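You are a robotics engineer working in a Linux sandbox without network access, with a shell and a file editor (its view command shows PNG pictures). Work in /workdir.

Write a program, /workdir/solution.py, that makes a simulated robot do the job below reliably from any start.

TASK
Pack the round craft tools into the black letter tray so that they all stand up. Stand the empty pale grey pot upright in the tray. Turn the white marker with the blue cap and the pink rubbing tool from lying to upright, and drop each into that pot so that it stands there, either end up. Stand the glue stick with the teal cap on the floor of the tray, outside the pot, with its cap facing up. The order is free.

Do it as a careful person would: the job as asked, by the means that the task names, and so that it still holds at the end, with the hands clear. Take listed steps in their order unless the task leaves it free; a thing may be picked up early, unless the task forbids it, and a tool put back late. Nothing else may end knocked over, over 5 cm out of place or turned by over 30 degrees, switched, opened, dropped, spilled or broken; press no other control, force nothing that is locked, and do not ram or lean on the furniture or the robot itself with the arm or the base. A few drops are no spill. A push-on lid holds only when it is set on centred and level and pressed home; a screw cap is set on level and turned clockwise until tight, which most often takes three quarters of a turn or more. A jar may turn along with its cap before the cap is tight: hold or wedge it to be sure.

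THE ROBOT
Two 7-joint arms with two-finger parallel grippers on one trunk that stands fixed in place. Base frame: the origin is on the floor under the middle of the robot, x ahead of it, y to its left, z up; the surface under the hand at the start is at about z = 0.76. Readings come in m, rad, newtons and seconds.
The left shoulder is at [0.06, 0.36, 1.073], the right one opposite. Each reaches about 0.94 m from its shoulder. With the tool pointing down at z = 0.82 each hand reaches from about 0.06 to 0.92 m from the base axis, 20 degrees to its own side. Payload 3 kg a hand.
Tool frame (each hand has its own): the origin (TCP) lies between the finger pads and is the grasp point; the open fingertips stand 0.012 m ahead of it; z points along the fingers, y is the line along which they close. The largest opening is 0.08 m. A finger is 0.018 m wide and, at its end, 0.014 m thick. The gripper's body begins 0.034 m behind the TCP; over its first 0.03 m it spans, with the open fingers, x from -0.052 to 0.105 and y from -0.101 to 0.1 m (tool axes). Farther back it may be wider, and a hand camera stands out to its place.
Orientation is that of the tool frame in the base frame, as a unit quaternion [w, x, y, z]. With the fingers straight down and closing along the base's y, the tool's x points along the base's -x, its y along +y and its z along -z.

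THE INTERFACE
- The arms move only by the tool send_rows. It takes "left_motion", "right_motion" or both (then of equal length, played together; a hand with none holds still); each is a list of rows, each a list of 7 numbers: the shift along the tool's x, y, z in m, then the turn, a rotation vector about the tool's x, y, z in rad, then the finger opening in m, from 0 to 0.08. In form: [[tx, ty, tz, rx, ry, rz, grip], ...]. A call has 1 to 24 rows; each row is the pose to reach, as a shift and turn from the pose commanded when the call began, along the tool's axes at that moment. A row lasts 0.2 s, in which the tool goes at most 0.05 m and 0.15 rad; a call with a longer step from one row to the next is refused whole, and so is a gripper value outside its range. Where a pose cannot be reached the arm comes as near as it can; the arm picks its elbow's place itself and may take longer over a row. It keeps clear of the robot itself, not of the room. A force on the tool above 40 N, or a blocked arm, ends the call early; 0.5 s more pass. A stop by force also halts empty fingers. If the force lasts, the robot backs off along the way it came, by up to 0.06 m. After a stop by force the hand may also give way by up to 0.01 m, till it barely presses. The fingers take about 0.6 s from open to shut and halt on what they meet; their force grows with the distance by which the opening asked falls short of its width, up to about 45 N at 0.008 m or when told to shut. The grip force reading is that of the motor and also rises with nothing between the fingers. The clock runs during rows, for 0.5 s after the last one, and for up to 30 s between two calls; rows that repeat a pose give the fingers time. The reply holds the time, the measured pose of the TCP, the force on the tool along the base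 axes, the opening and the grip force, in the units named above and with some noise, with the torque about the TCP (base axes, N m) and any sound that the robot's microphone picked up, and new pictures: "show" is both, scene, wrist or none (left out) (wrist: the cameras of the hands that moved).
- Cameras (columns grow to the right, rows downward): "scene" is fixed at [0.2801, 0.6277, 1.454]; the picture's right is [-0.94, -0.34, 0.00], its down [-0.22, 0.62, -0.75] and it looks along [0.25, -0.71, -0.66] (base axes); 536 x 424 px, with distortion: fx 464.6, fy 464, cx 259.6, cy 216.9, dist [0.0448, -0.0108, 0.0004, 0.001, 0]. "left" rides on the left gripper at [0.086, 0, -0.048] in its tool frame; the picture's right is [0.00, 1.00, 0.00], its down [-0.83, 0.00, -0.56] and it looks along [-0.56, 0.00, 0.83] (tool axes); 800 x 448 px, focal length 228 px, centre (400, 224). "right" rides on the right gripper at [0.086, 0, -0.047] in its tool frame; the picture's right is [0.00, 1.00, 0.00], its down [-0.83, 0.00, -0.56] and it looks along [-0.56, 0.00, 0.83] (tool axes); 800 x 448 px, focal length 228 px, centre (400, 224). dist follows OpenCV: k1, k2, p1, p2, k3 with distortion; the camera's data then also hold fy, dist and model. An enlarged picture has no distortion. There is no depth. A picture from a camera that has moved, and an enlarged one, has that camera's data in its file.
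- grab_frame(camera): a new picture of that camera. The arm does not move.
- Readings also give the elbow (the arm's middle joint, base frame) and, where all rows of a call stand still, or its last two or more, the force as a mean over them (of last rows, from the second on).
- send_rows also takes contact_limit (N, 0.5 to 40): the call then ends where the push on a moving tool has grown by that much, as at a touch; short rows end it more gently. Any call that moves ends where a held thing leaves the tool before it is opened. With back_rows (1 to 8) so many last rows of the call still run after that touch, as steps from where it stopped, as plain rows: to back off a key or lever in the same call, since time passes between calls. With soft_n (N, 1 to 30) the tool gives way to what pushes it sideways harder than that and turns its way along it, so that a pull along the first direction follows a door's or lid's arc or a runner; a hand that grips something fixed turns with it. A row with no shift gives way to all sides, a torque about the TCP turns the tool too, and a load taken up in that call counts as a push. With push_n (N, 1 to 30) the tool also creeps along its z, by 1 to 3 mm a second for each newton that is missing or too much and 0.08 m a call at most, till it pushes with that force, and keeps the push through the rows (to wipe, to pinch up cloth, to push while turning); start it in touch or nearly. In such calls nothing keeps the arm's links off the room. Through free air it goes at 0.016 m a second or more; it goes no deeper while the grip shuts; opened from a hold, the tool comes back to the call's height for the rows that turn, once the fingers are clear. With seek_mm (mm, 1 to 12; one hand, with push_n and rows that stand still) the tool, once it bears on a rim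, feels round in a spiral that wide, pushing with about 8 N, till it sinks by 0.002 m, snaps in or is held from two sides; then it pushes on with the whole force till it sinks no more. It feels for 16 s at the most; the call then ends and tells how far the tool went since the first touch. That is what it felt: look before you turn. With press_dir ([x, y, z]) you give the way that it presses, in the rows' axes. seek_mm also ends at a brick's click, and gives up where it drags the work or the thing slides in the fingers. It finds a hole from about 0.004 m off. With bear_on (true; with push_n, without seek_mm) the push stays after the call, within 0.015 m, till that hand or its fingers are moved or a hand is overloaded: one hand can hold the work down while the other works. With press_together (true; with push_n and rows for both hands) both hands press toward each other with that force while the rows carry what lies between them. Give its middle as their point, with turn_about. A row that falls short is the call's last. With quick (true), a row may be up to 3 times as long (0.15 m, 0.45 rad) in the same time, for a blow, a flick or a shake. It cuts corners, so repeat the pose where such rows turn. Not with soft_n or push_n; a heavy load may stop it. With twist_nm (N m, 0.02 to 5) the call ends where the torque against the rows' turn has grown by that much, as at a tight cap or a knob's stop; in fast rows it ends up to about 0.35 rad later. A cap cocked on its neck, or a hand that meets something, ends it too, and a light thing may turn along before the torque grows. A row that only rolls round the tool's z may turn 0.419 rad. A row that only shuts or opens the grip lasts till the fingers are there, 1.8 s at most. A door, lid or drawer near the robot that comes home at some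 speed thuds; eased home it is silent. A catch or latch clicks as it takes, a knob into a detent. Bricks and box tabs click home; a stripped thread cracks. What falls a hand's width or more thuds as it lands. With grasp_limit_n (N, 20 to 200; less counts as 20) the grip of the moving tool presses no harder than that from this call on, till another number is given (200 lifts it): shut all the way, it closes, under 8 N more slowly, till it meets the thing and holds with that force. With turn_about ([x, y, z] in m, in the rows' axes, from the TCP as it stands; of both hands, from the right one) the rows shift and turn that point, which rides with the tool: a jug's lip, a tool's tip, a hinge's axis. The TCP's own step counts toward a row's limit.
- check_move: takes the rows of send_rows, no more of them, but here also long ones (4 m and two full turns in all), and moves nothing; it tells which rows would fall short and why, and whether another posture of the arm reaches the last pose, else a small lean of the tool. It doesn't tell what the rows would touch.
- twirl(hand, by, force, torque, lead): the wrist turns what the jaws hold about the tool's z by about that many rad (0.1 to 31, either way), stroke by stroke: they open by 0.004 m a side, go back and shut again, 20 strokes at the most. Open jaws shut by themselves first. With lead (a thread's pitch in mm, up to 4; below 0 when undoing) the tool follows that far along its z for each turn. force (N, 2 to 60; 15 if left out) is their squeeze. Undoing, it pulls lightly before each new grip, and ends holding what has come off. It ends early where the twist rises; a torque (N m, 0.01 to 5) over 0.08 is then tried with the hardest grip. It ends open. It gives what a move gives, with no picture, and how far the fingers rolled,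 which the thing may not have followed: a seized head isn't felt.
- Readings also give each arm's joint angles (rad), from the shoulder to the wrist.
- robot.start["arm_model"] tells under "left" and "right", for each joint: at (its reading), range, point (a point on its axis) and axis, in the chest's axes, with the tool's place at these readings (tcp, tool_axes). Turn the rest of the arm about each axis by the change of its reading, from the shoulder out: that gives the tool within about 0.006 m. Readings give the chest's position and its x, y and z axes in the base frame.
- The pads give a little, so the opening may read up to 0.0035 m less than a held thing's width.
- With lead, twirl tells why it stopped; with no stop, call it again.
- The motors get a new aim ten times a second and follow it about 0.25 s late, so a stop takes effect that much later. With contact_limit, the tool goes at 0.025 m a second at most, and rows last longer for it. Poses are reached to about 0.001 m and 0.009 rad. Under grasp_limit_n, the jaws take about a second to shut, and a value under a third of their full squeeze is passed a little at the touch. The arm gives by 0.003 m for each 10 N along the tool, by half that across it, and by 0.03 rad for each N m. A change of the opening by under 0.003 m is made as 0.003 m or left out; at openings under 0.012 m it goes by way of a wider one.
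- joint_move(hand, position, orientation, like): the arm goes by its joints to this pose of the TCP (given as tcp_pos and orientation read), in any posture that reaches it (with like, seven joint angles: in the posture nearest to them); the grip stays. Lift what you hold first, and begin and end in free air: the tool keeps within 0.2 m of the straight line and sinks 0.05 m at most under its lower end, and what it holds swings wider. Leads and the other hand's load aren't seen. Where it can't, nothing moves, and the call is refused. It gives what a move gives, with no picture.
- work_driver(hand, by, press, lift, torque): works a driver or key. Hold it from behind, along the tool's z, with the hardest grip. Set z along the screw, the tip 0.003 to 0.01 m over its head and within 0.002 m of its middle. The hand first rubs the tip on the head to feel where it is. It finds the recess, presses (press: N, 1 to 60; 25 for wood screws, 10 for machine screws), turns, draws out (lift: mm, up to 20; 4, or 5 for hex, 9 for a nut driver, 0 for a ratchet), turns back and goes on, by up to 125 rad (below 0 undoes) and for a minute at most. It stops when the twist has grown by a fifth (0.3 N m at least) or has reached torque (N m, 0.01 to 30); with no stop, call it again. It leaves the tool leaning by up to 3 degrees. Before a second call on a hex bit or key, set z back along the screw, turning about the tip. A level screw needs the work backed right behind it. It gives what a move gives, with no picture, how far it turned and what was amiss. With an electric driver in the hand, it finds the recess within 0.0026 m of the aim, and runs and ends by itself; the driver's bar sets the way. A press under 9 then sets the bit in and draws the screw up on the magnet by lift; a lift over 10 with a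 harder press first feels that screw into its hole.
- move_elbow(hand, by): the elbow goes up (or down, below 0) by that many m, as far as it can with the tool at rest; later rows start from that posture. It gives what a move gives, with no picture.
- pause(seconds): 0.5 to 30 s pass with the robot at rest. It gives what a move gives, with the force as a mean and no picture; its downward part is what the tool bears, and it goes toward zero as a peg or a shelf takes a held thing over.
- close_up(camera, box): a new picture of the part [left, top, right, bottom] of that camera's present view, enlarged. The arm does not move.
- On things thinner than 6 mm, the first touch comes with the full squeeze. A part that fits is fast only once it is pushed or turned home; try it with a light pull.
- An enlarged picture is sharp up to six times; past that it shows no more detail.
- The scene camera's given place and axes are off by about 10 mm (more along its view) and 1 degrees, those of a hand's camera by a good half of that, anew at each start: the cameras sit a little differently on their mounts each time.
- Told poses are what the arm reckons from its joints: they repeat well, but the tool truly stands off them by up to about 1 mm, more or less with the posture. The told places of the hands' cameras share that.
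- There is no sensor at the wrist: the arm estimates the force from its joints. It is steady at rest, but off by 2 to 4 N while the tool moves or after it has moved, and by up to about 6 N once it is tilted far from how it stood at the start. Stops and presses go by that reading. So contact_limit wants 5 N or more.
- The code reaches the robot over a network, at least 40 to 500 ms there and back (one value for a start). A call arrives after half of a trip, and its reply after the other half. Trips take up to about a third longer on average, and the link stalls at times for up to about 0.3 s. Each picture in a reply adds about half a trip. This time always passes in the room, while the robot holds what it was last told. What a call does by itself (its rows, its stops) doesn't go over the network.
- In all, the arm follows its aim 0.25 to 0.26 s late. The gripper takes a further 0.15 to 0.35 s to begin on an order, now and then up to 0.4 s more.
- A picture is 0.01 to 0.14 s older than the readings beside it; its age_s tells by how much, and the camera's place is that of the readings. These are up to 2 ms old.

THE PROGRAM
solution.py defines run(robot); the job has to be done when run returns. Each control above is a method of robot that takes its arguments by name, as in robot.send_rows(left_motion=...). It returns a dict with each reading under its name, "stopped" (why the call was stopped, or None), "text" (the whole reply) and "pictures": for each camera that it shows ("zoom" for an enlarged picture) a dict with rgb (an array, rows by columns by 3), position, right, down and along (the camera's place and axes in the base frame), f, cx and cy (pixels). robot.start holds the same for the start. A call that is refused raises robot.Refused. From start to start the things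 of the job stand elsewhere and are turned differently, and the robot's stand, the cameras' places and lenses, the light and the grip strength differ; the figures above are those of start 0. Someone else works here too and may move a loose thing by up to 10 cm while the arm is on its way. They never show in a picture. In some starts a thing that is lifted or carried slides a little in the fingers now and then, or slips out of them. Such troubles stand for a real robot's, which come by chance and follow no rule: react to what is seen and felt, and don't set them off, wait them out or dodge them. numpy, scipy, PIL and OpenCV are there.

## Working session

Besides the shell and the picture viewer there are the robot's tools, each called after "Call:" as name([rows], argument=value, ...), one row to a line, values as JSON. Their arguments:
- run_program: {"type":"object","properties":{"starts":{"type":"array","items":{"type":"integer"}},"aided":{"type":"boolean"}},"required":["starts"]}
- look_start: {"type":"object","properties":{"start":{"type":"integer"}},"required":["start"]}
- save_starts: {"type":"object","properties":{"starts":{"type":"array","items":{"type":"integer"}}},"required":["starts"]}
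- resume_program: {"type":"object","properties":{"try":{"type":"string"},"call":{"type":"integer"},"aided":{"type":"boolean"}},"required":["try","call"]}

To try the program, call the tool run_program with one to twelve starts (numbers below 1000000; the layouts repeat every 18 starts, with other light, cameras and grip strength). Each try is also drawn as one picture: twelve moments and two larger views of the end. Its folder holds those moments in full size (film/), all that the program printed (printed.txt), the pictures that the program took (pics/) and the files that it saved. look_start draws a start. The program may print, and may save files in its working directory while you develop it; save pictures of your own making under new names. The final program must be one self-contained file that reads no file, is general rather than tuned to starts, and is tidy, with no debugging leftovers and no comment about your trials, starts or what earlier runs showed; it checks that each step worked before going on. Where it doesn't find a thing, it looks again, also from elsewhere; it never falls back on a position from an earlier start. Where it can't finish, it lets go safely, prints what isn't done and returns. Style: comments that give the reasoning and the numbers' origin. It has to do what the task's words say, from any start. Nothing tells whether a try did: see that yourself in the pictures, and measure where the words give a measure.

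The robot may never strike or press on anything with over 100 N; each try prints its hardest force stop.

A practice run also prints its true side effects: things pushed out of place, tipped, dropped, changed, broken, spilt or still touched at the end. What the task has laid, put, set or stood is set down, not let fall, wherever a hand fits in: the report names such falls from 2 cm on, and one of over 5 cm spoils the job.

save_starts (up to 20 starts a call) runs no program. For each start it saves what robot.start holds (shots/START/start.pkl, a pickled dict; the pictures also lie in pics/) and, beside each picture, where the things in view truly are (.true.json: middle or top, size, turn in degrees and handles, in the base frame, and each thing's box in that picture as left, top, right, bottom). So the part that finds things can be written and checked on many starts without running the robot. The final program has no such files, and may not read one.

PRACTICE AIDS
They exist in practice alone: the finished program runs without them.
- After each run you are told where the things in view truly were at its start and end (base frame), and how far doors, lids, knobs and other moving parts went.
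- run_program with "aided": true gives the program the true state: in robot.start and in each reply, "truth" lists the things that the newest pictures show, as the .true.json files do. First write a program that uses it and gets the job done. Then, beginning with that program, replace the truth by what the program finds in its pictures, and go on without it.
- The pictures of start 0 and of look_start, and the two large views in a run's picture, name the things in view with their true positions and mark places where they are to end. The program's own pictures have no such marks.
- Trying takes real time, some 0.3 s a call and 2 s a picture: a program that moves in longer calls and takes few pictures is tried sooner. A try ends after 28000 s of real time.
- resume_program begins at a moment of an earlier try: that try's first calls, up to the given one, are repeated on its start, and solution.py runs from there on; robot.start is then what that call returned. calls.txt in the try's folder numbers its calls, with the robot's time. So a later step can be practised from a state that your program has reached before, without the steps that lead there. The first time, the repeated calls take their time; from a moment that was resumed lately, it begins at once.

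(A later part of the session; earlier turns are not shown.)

```bash
cd /workdir && cat src/50_arm.py src/60_plan.py
```

```text
# ------------------------------------------------------------------------------------- an arm

FREE_HEIGHT = TABLE + 0.24  # joint moves may sag by 0.05 m and still clear the marker in the pot
BALL_RADII = np.array([0.06, 0.055, 0.055, 0.05, 0.05, 0.08, 0.08])  # wrist, flange and forearm


class Arm:
    """One arm: its latest readings, its kinematics and its moves."""

    def __init__(self, robot, name):
        self.robot, self.name, self.camera = robot, name, Camera()
        model = robot.start['arm_model'][name]
        chest, frame = np.array(robot.start['chest position']), np.array(robot.start['chest axes'])
        self.home_joints, self.limits = np.array(model['at']), np.array(model['range']).T
        self.pivots, self.spindles = chest + model['point'] @ frame, unit(model['axis'] @ frame)
        self.home_place, self.home_axes = chest + model['tcp'] @ frame, (model['tool_axes'] @ frame).T
        self.shoulder, self.side = self.pivots[0], np.sign(self.pivots[0, 1])
        self.pose, self.opening = np.zeros(6), 0.08
        self.read(robot.start)

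    def read(self, reply):
        """Take in a reply. The yaw is counted on past half a turn, as the wrist does."""
        angles = tool_angles(Rotation.from_quat(np.roll(reply[self.name + '_orientation'], -1)).as_matrix())
        angles[0] = self.pose[3] + wrap(angles[0] - self.pose[3])
        self.pose = np.r_[reply[self.name + '_tcp_pos'], angles]
        self.width = reply[self.name + '_width']
        return reply.get('stopped')

    def forward(self, joints):
        """The tool's place and axes, and each joint's pivot and spindle, for many postures."""
        turn, shift = np.tile(np.eye(3), (len(joints), 1, 1)), np.zeros((len(joints), 3))
        pivots, spindles = [], []
        for change, pivot, spindle in zip((joints - self.home_joints).T, self.pivots, self.spindles):
            pivots.append(turn @ pivot + shift)
            spindles.append(turn @ spindle)
            turn = turn @ Rotation.from_rotvec(np.outer(change, spindle)).as_matrix()
            shift = pivots[-1] - turn @ pivot
        return turn @ self.home_place + shift, turn @ self.home_axes, np.stack(pivots, 1), np.stack(spindles, 1)

    def solve(self, poses):
        """Elbow-up postures for many poses, by damped least squares from the posture at the start.
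        Gives the joints, the strain (0 with 0.5 rad to spare in every joint, 1 at a limit, infinite
        out of reach) and the middles of balls that cover the wrist and forearm."""
        places, axes = poses[:, :3], tool_axes(poses)
        swing = bearing(places - self.shoulder) - bearing(self.home_place - self.shoulder)
        joints = np.tile(self.home_joints, (len(poses), 1))
        joints[:, 0] += swing * self.spindles[0, 2]
        joints[:, 6] += (poses[:, 3] - tool_angles(self.home_axes)[0] - swing) * self.spindles[6, 2]
        low, high = self.limits[0] + 0.05, self.limits[1] - 0.05
        low[3] = 0.5  # the elbow stays well bent, away from the stretched arm's singularity
        for _ in range(40):
            joints = np.clip(joints, low, high)
            place, turn, pivots, spindles = self.forward(joints)
            # A lever of 0.3 m makes turns comparable with shifts.
            miss = np.c_[places - place, 0.3 * Rotation.from_matrix(axes @ turn.transpose(0, 2, 1)).as_rotvec()]
            rates = np.concatenate([np.cross(spindles, place[:, None] - pivots), 0.3 * spindles], 2)
            step = rates @ np.linalg.solve(rates.transpose(0, 2, 1) @ rates + 1e-3 * np.eye(6), miss[..., None])
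            joints = joints + step[..., 0] / np.maximum(1, np.abs(step).max(1) / 0.2)
        spare = np.minimum(joints - low, high - joints).min(1)
        strain = np.where(norm(miss) < 0.002, ramp(spare, 0.5, 0.0) ** 2, np.inf)
        wrist, hinge, fingers = pivots[:, 5], spindles[:, 5], turn[:, :, 2]
        forearm = unit(pivots[:, 3] - wrist)
        balls = np.stack([wrist, wrist + 0.07 * hinge, wrist - 0.07 * hinge, place - 0.15 * fingers,
                          place - 0.22 * fingers, wrist + 0.1 * forearm, wrist + 0.2 * forearm], 1)
        return joints, strain, balls

    def send(self, rows, **limits):
        return self.read(self.robot.send_rows(**{self.name + '_motion': rows}, **limits))

    def move(self, *way, step=0.04, **limits):
        """Go through poses, by `step` and 0.13 rad a row at most. Gives why it stopped, or None."""
        path = []
        for start, end in zip((self.pose,) + way, way):
            rows = max(norm((end - start)[:3]) / step, turn_between(start, end) / 0.13)
            path += list(np.linspace(start, end, int(rows) + 2)[1:])
        for part in np.array_split(np.array(path), (len(path) + 23) // 24):
            axes = tool_axes(self.pose)
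            turns = Rotation.from_matrix(axes.T @ tool_axes(part)).as_rotvec()
            rows = np.c_[(part[:, :3] - self.pose[:3]) @ axes, turns, np.full(len(part), self.opening)]
            stopped = self.send(rows.tolist(), **limits)
            if stopped:
                return stopped
            if norm((self.pose - part[-1])[:3]) > 0.008 or turn_between(self.pose, part[-1]) > 0.02:
                return 'fell short'
        return None

    def rise(self, by, step=0.02):
        return self.move(shifted(self.pose, by * UP), step=step)

    def grip(self, opening):
        self.opening = float(opening)
        return self.send([[0, 0, 0, 0, 0, 0, self.opening]])

    def swing(self, goal):
        """Take the empty hand to a pose by way of free air. Going by the joints renews the planned
        posture, from which the elbow drifts over many rows."""
        if self.pose[2] < FREE_HEIGHT - 0.005:
            self.rise(FREE_HEIGHT - self.pose[2], step=0.04)
        high = shifted(goal, UP * max(0.0, FREE_HEIGHT - goal[2]))
        try:
            reply = self.robot.joint_move(
                hand=self.name, position=high[:3].tolist(), like=self.solve(high[None])[0][0].tolist(),
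                orientation=np.roll(Rotation.from_matrix(tool_axes(high)).as_quat(), 1).tolist())
            self.pose = high
            stopped = self.read(reply)
        except self.robot.Refused:
            stopped = self.move(high)
        return stopped or (self.move(goal) if goal[2] < FREE_HEIGHT else None)

    def park(self):
        """Wait high up at the arm's own side, out of the other arm's way."""
        rest = np.array([0.42, 0.7 * self.side, 1.1, 0.0, 0.3, 0.0])
        if norm((self.pose - rest)[:3]) > 0.02:
            self.swing(rest)

    def look(self):
        picture = self.robot.grab_frame(camera=self.name)['pictures'][self.name]
        return View(picture, self.camera, self.pose, self.width)


# ----------------------------------------------------------------------------------- planning
# Grips and places are chosen by cost. The weights only rank possible choices: a joint near its
# limit costs 1, and so does a hand that all but touches something.

PAD_REACH, PAD_HALF = 0.012, 0.009  # a pad's extent ahead of the TCP, and to either side
ROD_LEAN = np.radians(10)  # about how a rod comes to rest in the pot; it also spares the wrist

# How far from its foot a thing is best gripped. The marker and the rubbing tool then reach the
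# pot's floor with the hand over the rim; the glue stick's cap stays clear of the palm.
GRIP_AT = {POT: 0.081, RUBBER: 0.082, MARKER: 0.113, GLUE: 0.082}


def grip_width(kind):
    """What the opening reads on a thing; flat pads on the pot's curved wall read 1.5 mm more."""
    return POT_WALL + 0.0015 if kind is POT else 2 * kind.radius


def release_opening(kind):
    """Wide enough to rise without brushing the thing; the glue stick topples at a mere touch."""
    return grip_width(kind) + (0.013 if kind in (RUBBER, MARKER) else 0.024)


def hand_room(poses, opening, points, boxes=slice(None)):
    """The distance from the hand to the nearest of the points, for many poses; 0.05 m at most."""
    boxes = hand_boxes(opening)[boxes].astype(np.float32)
    room = np.full(len(poses), 0.05)
    for i, (pose, axes) in enumerate(zip(poses, tool_axes(poses))):
        local = ((points - pose[:3]) @ axes).astype(np.float32)
        local = local[((local > boxes.min((0, 1)) - 0.03) & (local < boxes.max((0, 1)) + 0.03)).all(1), None]
        if len(local):
            room[i] = min(0.05, norm(np.maximum(np.maximum(boxes[:, 0] - local, local - boxes[:, 1]), 0)).min())
    return room


def tightness(room, least=0.002, ample=0.03):
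    return np.where(room > least, ramp(room, ample, 0.0) ** 2, np.inf)


def with_undersides(points):
    """Obstacles for a hand that comes from above, which can't get below an overhang."""
    lower = np.vstack([points - UP * drop for drop in (0.0, 0.02, 0.04)])
    lower = lower[lower[:, 2] >= TABLE]
    return lower[np.unique(np.round(lower / [0.004, 0.004, 0.008]), axis=0, return_index=True)[1]]


@dataclass
class Hold:
    """A way to grip a thing, and how the thing then sits in the tool frame."""
    pose: np.ndarray
    opening: float
    held: Thing
    cost: float


def holds(thing, awkward):
    """Ways to grip a thing. The fingers close across its axis and point toward its foot, at an
    angle `slope` to it. With 53 degrees a lying rod is picked at 37 degrees of pitch and stood up
    at -53, and the camera clears the table both times. The awkward ways are for a thing that fell
    into a tight place: anywhere along it, from either end, rolled or askew."""
    kind, length = thing.kind, thing.kind.length
    if kind is POT:  # too wide for the fingers, so its wall is pinched; lying, only its very rim can be
        styles = [(0, GRIP_AT[POT], 0.0)] if thing.tilt < 0.4 else [
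            (slope, length - depth, 30 * (0.009 - depth)) for slope in (0, 40, 46, 53) for depth in (0.009, 0.006, 0.003)]
    else:
        styles = [(slope, GRIP_AT[kind] - back, cost + 15 * back)
                  for slope, cost in [(0, 0.0), (53, 0.05), (45, 0.2)] + awkward * [(70, 0.3), (90, 0.3)]
                  for back in [0.0] + awkward * [0.012, 0.03, 0.05, 0.07] if slope or not back]
    side, up = across(thing.axis)
    ends = [1, -1] if kind is MARKER or (awkward and kind is not POT) else [1]
    found = []
    for (slope, reach, cost), spin, end in product(styles, full_turn(36), ends):
        slope, top, inward = np.radians(slope), end * thing.axis, np.sin(spin) * side - np.cos(spin) * up
        x, z = -np.sin(slope) * top - np.cos(slope) * inward, np.sin(slope) * inward - np.cos(slope) * top
        y = np.cross(z, x)
        yaw, pitch, roll = tool_angles(np.column_stack([x, y, z]))
        along = length / 2 + end * (reach - length / 2)
        if not -0.95 < pitch < 0.9 or abs(roll) > (0.55 if awkward else 0.15) or (kind is RUBBER and along < 0.045):
            continue
        for wall, spare, skew in product([1, -1] if kind is POT else [0], [0.012] + awkward * [0.004],
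                                         [0.0] + awkward * [-0.4, 0.4, -0.8, 0.8]):
            opening = round((grip_width(kind) + 2 * spare + 2 * PAD_HALF * np.sin(abs(skew))) / np.cos(skew), 3)
            place = thing.at(along) + wall * (POT.radius - POT_WALL / 2) * y
            # On a lying rod the fingertips go down to its underside and no farther.
            tips = PAD_REACH * abs(z[2]) + PAD_HALF * abs(x[2]) + (opening / 2 + 0.014) * abs(y[2])
            lift = max(0.0, tips - kind.radius - 0.001) if abs(top[2]) < 0.7 else 0.0
            bite = PAD_REACH * np.sin(slope) + PAD_HALF * np.cos(slope) - lift
            if opening > 0.08 or bite < 0.004 or (wall and skew < 0):
                continue
            pose = np.r_[place + lift * UP, yaw, pitch, roll]
            held = thing.into(pose)  # closing fingers turn a thing square to them, and centre it
            held.middle[1] = -wall * (POT.radius - POT_WALL / 2)
            pose[2 if wall else 3] += skew * (0.018 if wall else 1)  # a pot is skewed by pinching higher up
            found.append(Hold(pose, opening, held, cost + abs(roll) + abs(skew) + 40 * (0.012 - spare)))
    return found


def foot_first(held):
    """A held thing with the end that points away from the hand taken for its foot."""
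    return Thing(held.kind, held.middle, -np.sign(held.axis[0] + held.axis[2]) * held.axis)


def poses_holding(held, along, places, lean):
    """Tool poses, at every yaw, that bring a point of a held thing's axis to each of the places,
    with the axis leaning from upright by `lean` toward the hand."""
    x, y, z = FINGERS_DOWN @ held.axis
    yaws = np.radians(np.arange(-240, 241, 15))
    poses = np.zeros((len(places), len(yaws), 6))
    poses[..., 3], poses[..., 4] = yaws, lean - np.arctan2(x, z)
    poses[..., 5] = np.arctan2(y, z) if z > 0.9 else 0.0
    poses = poses.reshape(-1, 6)
    poses[:, :3] = np.repeat(places, len(yaws), axis=0) - tool_axes(poses) @ held.at(along)
    return poses, np.repeat(np.arange(len(places)), len(yaws))


def spread_out(points, costs, count, apart):
    """The indices of the cheapest points that lie some way apart."""
    chosen = []
    for i in np.argsort(costs):
        if len(chosen) < count and np.isfinite(costs[i]) and all(norm(points[i] - points[j]) > apart for j in chosen):
            chosen.append(i)
    return np.array(chosen, int)


def is_in_pot(thing, pot):
    """Whether a thing's lower end rests on the floor of the upright pot."""
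    foot = min(thing.ends, key=lambda end: end[2]) - pot.at(0.0)
    return pot.tilt < 0.15 and norm(foot * LEVEL) < POT.radius and foot[2] < 0.03 and abs(thing.axis[2]) > 0.7


class Planner:
    """Plans the moving of one thing among the others as they now stand."""

    def __init__(self, kind, things, table, bumps):
        self.kind, self.things, self.table, self.tray = kind, things, table, things[TRAY]
        self.others = [thing for thing in things.values() if thing.kind is not kind]
        self.cargo = [thing for thing in self.others if kind is POT and is_in_pot(thing, things[POT])]
        self.fixed = np.vstack([thing.surface() for thing in self.others if thing not in self.cargo] + bumps)
        self.obstacles = with_undersides(self.fixed)
        self.heights = table.heights(self.fixed)
        self.to_others = table.distance_to(self.heights > TABLE + 0.002)
        # How bad it would be to lose the thing over each cell, bare table being 1: beside something
        # tall it has to go high, in the tray it is hard to pick up, near the edge it may roll off.
        to_tall = table.distance_to(self.heights > TABLE + 0.03) - kind.radius
        outside = depth_in_tray(self.tray, table.GRID) < 0
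        self.risk = (3 - 2 * outside + 5 * ramp(to_tall, 0.05, 0.015) + 1.5 * ramp(table.to_clutter, 0.03, 0.0)
                     + outside * (6 * ramp(table.to_edge, 0.1, 0.03) + 50 * (table.to_edge == 0)))

    def pose_costs(self, arms, poses, opening, obstacles):
        """For each arm, what it costs to have the hand at each pose."""
        body = np.vstack([box_points(box, 0.03) for box in hand_boxes(0.0)[6:]])
        body = poses[:, None, :3] + body @ tool_axes(poses).transpose(0, 2, 1)
        height = body[..., 2] - TABLE
        over_clutter = (self.table.to_clutter[self.table.cells(body)] == 0) * ramp(height, 0.045, 0.02)
        cost = tightness(height.min(1) - TRAY_FLOOR, ample=0.015) + 0.5 * over_clutter.max(1)
        cost += tightness(hand_room(poses, opening, obstacles))
        costs, possible = np.full((len(arms), len(poses)), np.inf), np.isfinite(cost)
        for row, arm in zip(costs, arms if possible.any() else []):
            _, strain, balls = arm.solve(poses[possible])
            room = np.minimum(cKDTree(obstacles).query(balls)[0], balls[..., 2] - TABLE) - BALL_RADII
            row[possible] = (cost[possible] + strain + tightness(room.min(1)) + 0.02 * np.abs(poses[possible, 3])
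                             + 0.3 * norm((poses[possible, :3] - arm.shoulder) * LEVEL))
        return costs

    def routes(self, start, end):
        """Ways from one place to another with one bend, the least risky first, and their risks."""
        bends = (start + end) / 2 * LEVEL + table_grid((-0.24, 0.25), (-0.24, 0.25), 0.03, 0.0).reshape(-1, 3)
        share, risk = np.linspace(0, 1, 30)[:, None, None], 0
        for point in (start * LEVEL, end * LEVEL):
            risk = risk + self.risk[self.table.cells(point + share * (bends - point))].mean(0) * norm(bends - point)
        order = np.argsort(risk)
        return bends[order], risk[order]

    def best_spots(self, spots, costs, start, count):
        few = spread_out(spots, costs, 60, 0.018)
        spots, costs = spots[few], costs[few] + [self.routes(start, spot)[1][0] for spot in spots[few]]
        few = spread_out(spots, costs, count, 0.028)
        return spots[few], costs[few]

    def tray_spots(self, start):
        """Free places on the tray's floor. Not over the table's edge, where the tray might tip, and
        with room about them: 0.02 m for the pot, more for the hand beside the glue stick."""
        inside = depth_in_tray(self.tray, self.table.GRID) > 0
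        ample = 0.03 if self.kind is POT else 0.08
        costs = 2 * tightness(self.to_others[inside] - self.kind.radius, 0.018, ample)
        costs += 2 * ramp(self.table.to_edge[inside], 0.07, 0.0)
        return self.best_spots(self.table.GRID[inside] + TRAY_FLOOR * UP, costs, start, 10)

    def table_spots(self, start):
        """Free places on the bare table, with room for the hand all round."""
        room = np.minimum(self.to_others - 0.03, np.minimum(self.table.to_clutter, self.table.to_edge))
        free = (room > 0.04) & (depth_in_tray(self.tray, self.table.GRID) < 0)
        costs = 2 * ramp(room[free], 0.11, 0.04) + ramp(np.abs(self.table.GRID[free][:, 1]), 0.15, 0.45)
        return self.best_spots(self.table.GRID[free], costs, start, 4)

    def final_poses(self, held, spots):
        """Poses that put a held thing where it is to end, and their costs."""
        if self.kind in (POT, GLUE):
            poses, spot = poses_holding(held, 0.0, spots[0], 0.0)
            return poses, spots[1][spot]
        # A rod is let go 8 mm over the pot's floor, or as much higher as keeps the TCP over the rim.
        held = foot_first(held)
        gripped_at = self.kind.length / 2 - held.middle @ held.axis
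        height = max(POT_WALL + 0.008, POT.length + 0.003 - gripped_at)
        pot = self.things[POT]
        feet = np.vstack([np.zeros(3), 0.008 * heading(full_turn(6)), 0.016 * heading(full_turn(8))])
        poses, foot = poses_holding(held, 0.0, pot.at(height) + feet, ROD_LEAN)
        spine = poses[:, None, :3] + held.at(np.linspace(0, POT.length - height, 9)) @ tool_axes(poses).transpose(0, 2, 1)
        to_wall = POT.radius - POT_WALL - self.kind.radius - norm((spine - pot.middle) * LEVEL).max(1)
        costs = 0.5 * tightness(to_wall, 0.002, 0.012) + 20 * norm(feet)[foot] + (np.inf if height > 0.035 else 0)
        for other in self.others:  # the foot should get down past the other rod
            if other.kind is not POT and is_in_pot(other, pot):
                way_down = spine[:, :1] + np.linspace(0, 0.12, 9)[:, None] * UP
                gap = cKDTree(other.surface()).query(np.hstack([spine, way_down]))[0].min(1) - self.kind.radius
                costs += ramp(gap, 0.012, -0.005)
        return poses, costs

    def aside_poses(self, held, spots, standing):
        """Poses that put a held thing on the table, to be gripped anew, and their costs. Lying, it
        points away from the robot: handy for either arm, and it won't roll toward the edge."""
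        if standing:
            poses, spot = poses_holding(held, 0.0, spots[0], 0.0)
            return poses, spots[1][spot]
        poses, spot = poses_holding(foot_first(held), held.kind.length / 2, spots[0] + held.kind.radius * UP, np.pi / 2)
        return poses, spots[1][spot] + 0.4 * (1 - (tool_axes(poses) @ held.axis)[:, 0])

    def places(self, arms, held, start, final, standing):
        """Poses at which to let a held thing go, and what each costs each arm."""
        if final and self.kind in (RUBBER, MARKER):
            poses, costs = self.final_poses(held, None)
        else:
            spots = self.tray_spots(start) if final else self.table_spots(start)
            if not len(spots[0]):
                return np.zeros((1, 6)), np.full((len(arms), 1), np.inf)
            poses, costs = self.final_poses(held, spots) if final else self.aside_poses(held, spots, standing)
        if not -1.05 < poses[0, 4] < 1.0:  # steeper, the wrist would come down to the table
            return poses, np.full((len(arms), len(poses)), np.inf)
        return poses, costs + self.pose_costs(arms, poses, release_opening(self.kind), self.obstacles)

    def grips(self, arms, awkward):
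        """The possible grips as (cost, arm, hold), the cheapest first."""
        thing = self.things[self.kind]
        obstacles = np.vstack([self.obstacles] + [with_undersides(rod.surface()) for rod in self.cargo])
        ways = [Hold(hold.pose + turn * np.eye(6)[3], hold.opening, hold.held, hold.cost)
                for hold in holds(thing, awkward) for turn in (-2 * np.pi, 0, 2 * np.pi)
                if abs(hold.pose[3] + turn) < 4.6]  # about as far as the wrist turns
        found = []
        for opening in {hold.opening for hold in ways}:
            alike = [hold for hold in ways if hold.opening == opening]
            poses = np.array([hold.pose for hold in alike])
            costs = self.pose_costs(arms, poses, opening, obstacles) + [hold.cost for hold in alike]
            costs += tightness(hand_room(poses, opening, thing.surface(), slice(6, None)), ample=0.008)
            found += [(costs[a, h], arms[a], alike[h]) for a, h in np.argwhere(np.isfinite(costs))]
        return sorted(found, key=lambda grip: grip[0])

    def choose(self, arms, final, awkward=False):
        """The best (arm, hold, final) for taking the thing to its final place, or aside; or None."""
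        thing, lowest, best, known = self.things[self.kind], np.inf, None, {}
        for cost, arm, hold in self.grips(arms, awkward):
            if cost >= lowest:
                break
            seat = (*np.round(hold.held.middle / 0.008), *np.round(hold.held.axis / 0.05))
            if seat not in known:  # grips that hold the thing alike share their places
                known[seat] = self.places(arms, hold.held, thing.middle, final, thing.tilt < 0.4)
            poses, costs = known[seat]
            cost += (costs[arms.index(arm)] + 0.05 * np.abs(poses[:, 3] - hold.pose[3])).min()
            if cost < lowest:
                lowest, best = cost, (arm, hold, final)
        return best

    def carry_path(self, arm, held, goal):
        """Poses that take a held thing to over `goal`, as low as what lies below allows, so that a
        slip does little harm: 0.03 m over the table, 0.02 m over anything else."""
        hand = np.vstack([box_points(box, 0.02) for box in hand_boxes(arm.width)])
        load = np.vstack([hand, held.surface(0.012)])
        heights = cv2.dilate(self.heights, cv2.getStructuringElement(cv2.MORPH_ELLIPSE, (7, 7)))
        heights = np.maximum(heights, TABLE + 0.01 + 0.01 * (self.table.to_clutter < 0.015))
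        start, end = (held.out_of(pose).middle for pose in (arm.pose, goal))
        for bend in [*self.routes(start, end)[0][:5], (start + end) / 2 * LEVEL]:
            corners = np.array([start * LEVEL, bend, end * LEVEL])
            marks = np.r_[0, np.cumsum(norm(np.diff(corners, axis=0)) + 1e-6)]
            gone = np.linspace(0, marks[-1], 120)
            # A lying thing stays lying until it is near, and is upright 0.08 m before its place.
            turned = max(marks[-1] - 0.08, 0.5 * marks[-1])
            share = np.column_stack([ramp(gone, 0, turned)] + 2 * [ramp(gone, max(0, turned - 0.1), turned)])
            path = np.c_[np.zeros((len(gone), 3)), arm.pose[3:] + share * (goal - arm.pose)[3:]]
            path[:, :3] = interpolate(gone, marks, corners) - tool_axes(path) @ held.middle * LEVEL
            points = path[:, None, :3] + load @ tool_axes(path).transpose(0, 2, 1)
            needed = (heights[self.table.cells(points)] + 0.02 - points[..., 2]).max(1)
            # Rows of 0.02 m are slow enough that a dropped thing doesn't roll far.
            rows = np.r_[0, np.cumsum(np.maximum(norm(np.diff(path[:, :3], axis=0)) / 0.02,
                                                 turn_between(path[:-1], path[1:]) / 0.11) + 1e-6)]
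            path[:, 2] = (needed - 0.025 * np.maximum(np.abs(rows - rows[:, None]) - 0.5, 0)).max(1)
            path = interpolate(np.linspace(0, rows[-1], int(rows[-1]) + 2), rows, path)
            if np.isfinite(arm.solve(path)[1]).all():
                break
        return path
```

```bash
cd /workdir && cat src/70_job.py dev/trace.py dev/brief.py
```

```text
# ------------------------------------------------------------------------------------ the job

# The pot comes first; the short rod before the long one, which would be in the hand's way; the
# glue stick last, so that nothing is carried past it once it stands.
ORDER = (POT, RUBBER, MARKER, GLUE)
MOST_TRIES = 9  # for each thing: enough for a few slips and a fresh grip after each

# Where the right hand's camera looks from (x, y, z, yaw, pitch); the left one's are mirrored.
# They cover the work area, and their wide range of yaw separates the mount's six errors.
SURVEY = np.array([(0.42, -0.25, 1.16, 0.0, 0.3), (0.68, 0.05, 1.07, -1.1, 0.2), (0.55, -0.15, 1.06, 0.2, -0.2),
                   (0.74, -0.33, 1.07, 1.6, 0.2), (0.82, -0.12, 1.09, 3.1, 0.55)])

# Things in plain sight score 0.5 to 0.8, half hidden ones 0.4; the best decoys, the teal glue gun
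# and the blue tape, reach 0.33. One picture alone gives two thirds as much.
FOUND, FOUND_IN_ONE = 0.37, 0.27


class Job:
    """What is known of the table, and the steps that change it."""

    def __init__(self, robot):
        self.robot = robot
        self.arms = [Arm(robot, 'right'), Arm(robot, 'left')]
        self.things, self.table = {}, None
        self.last_seen = {}  # where things were before they went missing
        self.held = None     # the thing in a hand, in that hand's frame
        self.bumps = []      # places where a hand met something that the pictures hadn't shown
        self.fallen = set()  # things that slipped, and have not been set down by hand since
        self.tries = dict.fromkeys(ORDER, 0)

    def take(self, arm):
        """Make way for one arm."""
        for other in self.arms:
            if other is not arm:
                other.park()
        return arm

    # ------------------------------------------------------------------------------- looking

    def blockers(self, kind):
        return [self.things[k] for k in (TRAY, POT) if k in self.things and kind not in (k, TRAY)]

    def identify(self, kind, views):
        """Find a thing in the views, or else forget where it was."""
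        expected = self.things.pop(kind, None)
        if expected:
            self.last_seen[kind] = expected.middle
        found = search(kind, views, self.blockers(kind), expected)
        if found and found.score > FOUND and (kind is TRAY or sightings(found, views) >= 2):
            self.things[kind] = found

    def sweep(self, arm, scatter):
        """Pictures of the whole work area, from places scattered about the usual ones."""
        self.take(arm).grip(0.08)
        views = []
        for x, y, z, yaw, pitch in SURVEY + scatter * RANDOM.uniform(-1, 1, SURVEY.shape) * [1, 1, 0, 3, 0]:
            arm.swing(camera_pose((x, -arm.side * y, z), -arm.side * yaw, pitch))
            views.append(arm.look())
        return views

    def survey(self):
        """Calibrate both cameras, find everything and map the table."""
        for scatter in (0.0, 0.05, 0.08):
            sweeps = [(arm, self.sweep(arm, scatter)) for arm in self.arms[::-1]]
            if not all([calibrate(arm.camera, views) for arm, views in sweeps]):
                continue
            views = [view for _, views in sweeps for view in views]
            for kind in (TRAY,) + ORDER:
                self.identify(kind, views)
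            if TRAY in self.things:
                self.table = TableMap(views, list(self.things.values()))
                return True
        return False

    def inspect(self, place, kind=None):
        """Look at a place from above and from three sides, and bring up to date all that is
        missing or should be in sight there, and in any case the thing `kind`."""
        arm = self.take(self.arms[0] if place[1] < 0.15 else self.arms[1])
        yaw, views = bearing(place - arm.shoulder), []
        first = RANDOM.uniform(-0.5, 0.5)  # never twice from quite the same side
        for offset in [*(0.11 * heading(yaw + first + full_turn(3))), np.zeros(3)]:
            # The middle of the picture's free part lies 0.35 rad ahead of the fingers' direction.
            pose = camera_pose(place * LEVEL + offset + (TABLE + 0.3) * UP, yaw, 0.35 + offset @ heading(yaw) / 0.27)
            arm.opening = 0.08
            if not views or arm.move(pose):
                arm.swing(pose)
            views.append(arm.look())
        self.follow_tray(views)
        for other in ORDER:
            known = self.things.get(other)
            if other is kind or not known or norm((known.middle - place) * LEVEL) < 0.2:
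                self.identify(other, views)

    def follow_tray(self, views):
        """Notice if the tray was moved. A slightly better fit is only glare or a cut-off view."""
        tray = self.things[TRAY]
        now = track(tray, views, spread=0.06)
        if now.score > max(FOUND_IN_ONE, score(TRAY, tray.middle, tray.axis, views, ())[0] + 0.1):
            self.things[TRAY] = now

    def find(self, kind):
        """Look for a missing thing: in the pot and tray if it was near them, then all over the table."""
        last_seen = self.last_seen.get(kind, np.inf)
        places = [self.things[k].middle for k in (POT, TRAY) if k in self.things]
        for place in sorted(places, key=lambda place: norm(place - last_seen)):
            if kind not in self.things and norm(place - last_seen) < 0.3:
                self.inspect(place)
        for arm in self.arms:
            if kind not in self.things:
                guess = search(kind, self.sweep(arm, 0.06), self.blockers(kind))
                if guess:
                    self.inspect(guess.middle)

    def is_done(self, kind):
        thing, pot = self.things.get(kind), self.things.get(POT)
        if not thing or TRAY not in self.things:
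            return False
        if kind in (RUBBER, MARKER):
            return bool(pot) and is_in_pot(thing, pot)
        foot = thing.at(0.0)
        return (thing.tilt < 0.1 and depth_in_tray(self.things[TRAY], foot) > kind.radius and foot[2] < TABLE + 0.012
                and kind not in self.fallen and not (kind is GLUE and pot and is_in_pot(thing, pot)))

    # ------------------------------------------------------------------------------ handling

    def pick(self, arm, hold):
        """Close in on a thing, looking at it on the way, and grip it. Gives how it sits in the hand,
        or None if it isn't where it was, something is in the way, or the grip is wrong."""
        kind, pose = hold.held.kind, hold.pose
        if abs(arm.opening - hold.opening) > 0.003:
            arm.grip(hold.opening)
        if arm.swing(shifted(pose, 0.11 * UP)):
            return None
        # Each look is followed by a step down: to where the tips are still over a standing thing,
        # then nearly all the way. The last look comes just before the fingers shut.
        for height, step, limit in [(0.04, 0.02, 10), (0.006, 0.005, 8), (0.0, 0.0015, 6)]:
            was = self.things[kind]
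            now = track(was, [arm.look()], self.blockers(kind))
            if now.score < FOUND_IN_ONE or norm(now.middle - was.middle) > 0.012:
                return None
            turn = wrap(bearing(now.axis) - bearing(was.axis)) * (abs(was.axis[2]) < 0.7)
            pose = np.r_[now.middle + Rotation.from_rotvec(turn * UP).apply(pose[:3] - was.middle), pose[3] + turn, pose[4:]]
            self.things[kind] = now
            over = shifted(pose, UP * (arm.pose[2] - pose[2]))
            if arm.move(over, shifted(pose, height * UP), step=step, contact_limit=limit):
                if arm.pose[2] > pose[2] + 0.005:
                    self.bumps.append(arm.pose[None, :3] + 0.0)
                    return None
                arm.rise(0.0015)  # the tips touch the table: they must be free to close
                break
        arm.grip(0.0)
        if arm.width < 0.0025 or abs(arm.width - grip_width(kind)) > 0.005:
            arm.grip(hold.opening)
            return None
        missed_by = (pose - arm.pose)[:3] @ tool_axes(pose) * [1, 0, 1]
        return Thing(kind, hold.held.middle + missed_by, hold.held.axis)

    def holding(self, arm):
        """Fingers that have lost their thing close all the way."""
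        return self.held is not None and arm.width > 0.0025

    def lower(self, arm, goal, hanging=False):
        """Lower the held thing until it rests or, if it is to be let go hanging, to the goal; tells
        whether it got there. The force reading wanders by some newtons, so a touch well above the
        goal has to come twice to count."""
        arm.move(shifted(goal, UP * (arm.pose[2] - goal[2])), step=0.02)
        for limit, near_enough in [(5, 0.02 if hanging else 0.004), (8, 0.04 if hanging else 0.012)]:
            stopped = (arm.move(shifted(goal, 0.012 * UP), step=0.005, contact_limit=limit + 1)
                       or arm.move(shifted(goal, UP * (0.0 if hanging else -0.01)), step=0.0015, contact_limit=limit))
            if not self.holding(arm):
                return False
            if not stopped or arm.pose[2] < goal[2] + near_enough:
                return True
            arm.rise(0.005)
        self.bumps.append(self.held.out_of(arm.pose).ends[:1])
        return False

    def target_shift(self, view):
        """How far the pot or tray, over which the held thing now hangs, has been moved since it was
        last seen. None if it is gone."""
        kind = TRAY if self.held.kind in (POT, GLUE) else POT
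        was = self.things[kind]
        agreement, weight = evidence(kind, was.middle, was.axis, [view], ())
        if weight[0] < 0.15 or agreement[0] > FOUND * weight[0]:
            return np.zeros(3)
        now = track(was, [view], spread=0.05)
        if norm(now.middle - was.middle) < 0.008:
            return np.zeros(3)
        if now.score < FOUND_IN_ONE:
            return None
        self.things[kind] = now
        return now.middle - was.middle

    def deliver(self, arm, final, standing):
        """Carry the held thing to its place, or aside, and lower it there; tells whether that
        worked. If it has slid on the way, or its place was moved, the rest is planned anew."""
        for _ in range(3):
            if not self.holding(arm):
                break
            planner, held = self.planner(self.held.kind), self.held
            poses, costs = planner.places([arm], held, held.out_of(arm.pose).middle, final, standing)
            costs = costs[0] + 0.05 * np.abs(poses[:, 3] - arm.pose[3])
            goal = poses[costs.argmin()]
            if np.isinf(costs.min()) or arm.move(*planner.carry_path(arm, held, goal), step=0.035):
                break
            view = arm.look()
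            self.held = measure_in_hand(held, view)
            slide = tool_axes(goal) @ (self.held.middle - held.middle)
            shift = self.target_shift(view) if final else np.zeros(3)
            if shift is None:
                break
            if not shift.any() and self.held.distance_to(held) < 0.008:
                if self.lower(arm, shifted(goal, -slide), hanging=final and held.kind in (RUBBER, MARKER)):
                    return True
        return False

    def transfer(self, arm, hold, final=True):
        """Pick a thing up, set it down in its place or aside, and see how things stand then."""
        kind = hold.held.kind
        self.held = self.pick(self.take(arm), hold)
        if self.held:
            source, standing = arm.pose, self.things[kind].tilt < 0.4
            arm.rise(0.03, step=0.01)
            if self.holding(arm):
                self.held = measure_in_hand(self.held, arm.look())
            placed = (final and self.deliver(arm, True, standing)) or self.deliver(arm, False, standing)
            if not placed and self.holding(arm):  # nowhere else will do: back where it came from
                arm.move(*self.planner(kind).carry_path(arm, self.held, source), step=0.035)
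                self.lower(arm, source)
            self.fallen = self.fallen - {kind} if self.holding(arm) else self.fallen | {kind}
            self.things[kind], self.held = self.held.out_of(arm.pose), None
            arm.grip(release_opening(kind))
        arm.rise(0.05, step=0.012)
        self.inspect(self.things[kind].middle, kind)

    def planner(self, kind):
        return Planner(kind, self.things, self.table, self.bumps)

    def advance(self, todo):
        """Do one step: pack the first thing that can go straight to its place. If none can, look
        for the first one, or get it out to where it can be gripped properly."""
        for kind in todo:
            choice = kind in self.things and self.planner(kind).choose(self.arms, final=True)
            if choice:
                self.tries[kind] += 1
                return self.transfer(*choice)
            if kind not in self.things or depth_in_tray(self.things[TRAY], self.things[kind].middle) > 0:
                break  # packing others first would only crowd the tray
        else:
            kind = todo[0]
        self.tries[kind] += 1
        if kind not in self.things:
            self.find(kind)
            self.tries[kind] += 0 if kind in self.things else 3
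            return None
        choice = self.planner(kind).choose(self.arms, final=False, awkward=True)
        return self.transfer(*choice) if choice else self.make_room(kind)

    def make_room(self, kind):
        self.inspect(self.things[kind].middle, kind)
        self.tries[kind] += 3

    def pack(self):
        if not self.survey():
            return
        while True:
            pot_stands = POT in self.things and self.things[POT].tilt < 0.1
            todo = [kind for kind in ORDER if not self.is_done(kind) and self.tries[kind] < MOST_TRIES
                    and (pot_stands or kind in (POT, GLUE))]
            if not todo:
                return
            self.advance(todo)

    def finish(self):
        """Set down whatever is still held, take the hands away and tell what is left undone."""
        for arm in self.arms:
            if arm.opening == 0 and self.holding(arm):
                arm.move(shifted(arm.pose, UP * (TABLE - arm.pose[2])), step=0.003, contact_limit=6)
                arm.grip(release_opening(self.held.kind))
            arm.park()
        undone = [kind.name for kind in ORDER if not self.is_done(kind)]
        print('Not standing in place: ' + ', '.join(undone) + '.' if undone else 'All four things stand in the tray.')


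def run(robot):
    job = Job(robot)
    try:
        job.pack()
    except robot.Refused as refusal:
        print('The robot refused a move:', refusal)
    job.finish()


# ---- development tracing
import pickle as _pk, time as _tm, traceback as _tb
_LOG, _OUT, _S = [], [], dict(truth={}, tag='', clock=0, job=None)
_N = {'pot':'brush pot','rubbing tool':'burnisher','marker':'marker pen','glue stick':'glue stick','tray':'letter tray'}
np.set_printoptions(suppress=True, linewidth=200, precision=3)
def _say(*a): _OUT.append(f"{_S['clock']:6.1f} " + ' '.join(str(x) for x in a))
def _desc(t):
    if t is None: return 'None'
    tr = _S['truth'].get(_N[t.kind.name]); s = f'{t.kind.name[:3]} {t.middle} tilt {np.degrees(t.tilt):.0f} yaw {np.degrees(bearing(t.axis)):.0f} sc {t.score:.2f}'
    if tr: s += f" ERR {((t.middle - tr['centre']) * 1000).round().astype(int)[:2 if t.kind is TRAY else 3]} tilt {tr['tilt']} z {tr['foot_top_z']}"
    return s
def _wrap(owner, name, after=None, tag=False):
    f = owner[name] if isinstance(owner, dict) else getattr(owner, name)
    def g(*a, **k):
        old = _S['tag']
        if tag: _S['tag'] = name
        t = _tm.process_time(); r = f(*a, **k); _S['dt'] = round(_tm.process_time() - t, 1); _S['tag'] = old
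        if after: after(r, *a, **k)
        return r
    if isinstance(owner, dict): owner[name] = g
    else: setattr(owner, name, g)
def _look(self):
    o = self.robot.grab_frame(camera=self.name); p = o['pictures'][self.name]
    for t in o.get('truth') or []: _S['truth'][t['name']] = t
    q = dict(p); q['rgb'] = cv2.imencode('.png', p['rgb'])[1]
    _LOG.append(('pic', self.name, _S['tag'], q, o.get('truth'), self.pose.copy(), self.width))
    return View(p, self.camera, self.pose, self.width)
Arm.look = _look
_n = lambda: len(_LOG) - 1
def _rd(r, self, reply): _S['clock'] = reply['clock']; _S['reply'] = reply
_wrap(Arm, 'read', _rd)
_wrap(Arm, 'move', lambda r, a, *w, **k: r and _say('  STOP', r[:70], 'short by', (a.pose - w[-1]), k, _S['reply'][a.name + '_wrist_force'], _S['reply'][a.name + '_joint angles'] if 'short' in r else ''))
_wrap(Arm, 'grip', lambda r, a, w: w == 0 and _say('  grip', a.width, r))
_wrap(Arm, 'swing', lambda r, a, g: r and _say('  swing stop', r, g))
_wrap(globals(), 'calibrate', lambda r, c, v: _say('cal', r, c.mount * 1000))
_wrap(globals(), 'search', lambda r, k, v, *a: _say(f'  #{_n()} search', _desc(r), 'seen', r and k is not TRAY and sightings(r, v)))
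_wrap(globals(), 'track', lambda r, t, *a, **k: (t.kind is not TRAY or r.distance_to(t) > 0.006) and _say(f'  #{_n()} track', _desc(r)))
_wrap(globals(), 'measure_in_hand', lambda r, h, v: _say(f'  #{_n()} inhand d', ((r.middle - h.middle) * 1000).round(), round(norm(r.axis - h.axis), 2), _desc(r.out_of(v.pose))))
_wrap(Planner, 'choose', lambda r, p, *a, **k: _say('CHOOSE', p.kind.name, _S['dt'], 's', r and (r[0].name, r[1].pose, float(r[1].opening), round(float(r[1].cost), 2))))
_wrap(Planner, 'carry_path', lambda r, p, arm, held, goal: _say('  carry', len(r), 'top', r[:, 2].max().round(3), 'goal', goal))
_wrap(Job, 'sweep', tag=True); _wrap(Job, 'pick', lambda r, *a: r is None and _say('  PICK FAILED'), True)
_wrap(Job, 'inspect', lambda r, j, *a: _say('  done:', [k.name[:3] for k in ORDER if j.is_done(k)]), True)
_wrap(Job, 'deliver', lambda r, j, a, f, s: (not r or not f) and _say('  DELIVER', 'final' if f else 'aside', r), True)
_wrap(Job, 'lower', lambda r, j, a, g, **k: _say('  lower', r, round((a.pose - g)[2] * 1000, 1)))
def _ts(r, j, v):
    t = j.things[TRAY if j.held.kind in (POT, GLUE) else POT]; a, w = evidence(t.kind, t.middle, t.axis, [v], ())
    _say('  target', r, (a / (w + 1e-9)).round(2), w.round(2))
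_wrap(Job, 'target_shift', _ts)
_wrap(Job, 'find', lambda r, j, k: _say('FIND', k.name, k in j.things))
_wrap(Job, '__init__', lambda r, j, *a: _S.update(job=j))
_run = run
def run(robot):
    try: _run(robot)
    except Exception: print(_tb.format_exc()[-900:]); _say(_tb.format_exc())
    finally:
        j = _S['job']; print('tries', list(j.tries.values()), 'cpu', round(_tm.process_time()))
        _LOG.append(('cams', {a.name: (a.camera.mount, a.camera.table_colour) for a in j.arms}, {k: v for k, v in robot.start.items() if k != 'pictures'}))
        _pk.dump(_LOG, open('log.pkl', 'wb')); open('out.txt', 'w').write('\n'.join(_OUT) + '\n')
"""print the notable lines of out.txt"""
import sys,re
for d in sys.argv[1:]:
    print('==',d)
    for l in open(d+'/out.txt'):
        l=re.sub(r' +',' ',l.rstrip())
        m=re.search(r'sc ([-\d.]+) ERR \[([^\]]*)\]',l)
        if m:
            e=max(abs(int(x)) for x in m.group(2).split()); sc=float(m.group(1))
            if e<(8 if ' rub ' in l else 5) and sc>(0.45 if 'search' in l else 0.3) and not re.search(r'inhand d \[[^\]]*\] 0\.(0[1-9]|[1-9])',l): continue
        if re.search(r'cal True| carry |target \[0\. 0\. 0\.\] \[0\.[4-9]|lower True -?[0-3]\.| grip 0.0(05|09|1[5-9]|2[34])',l): continue
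        print(l[:190])
```

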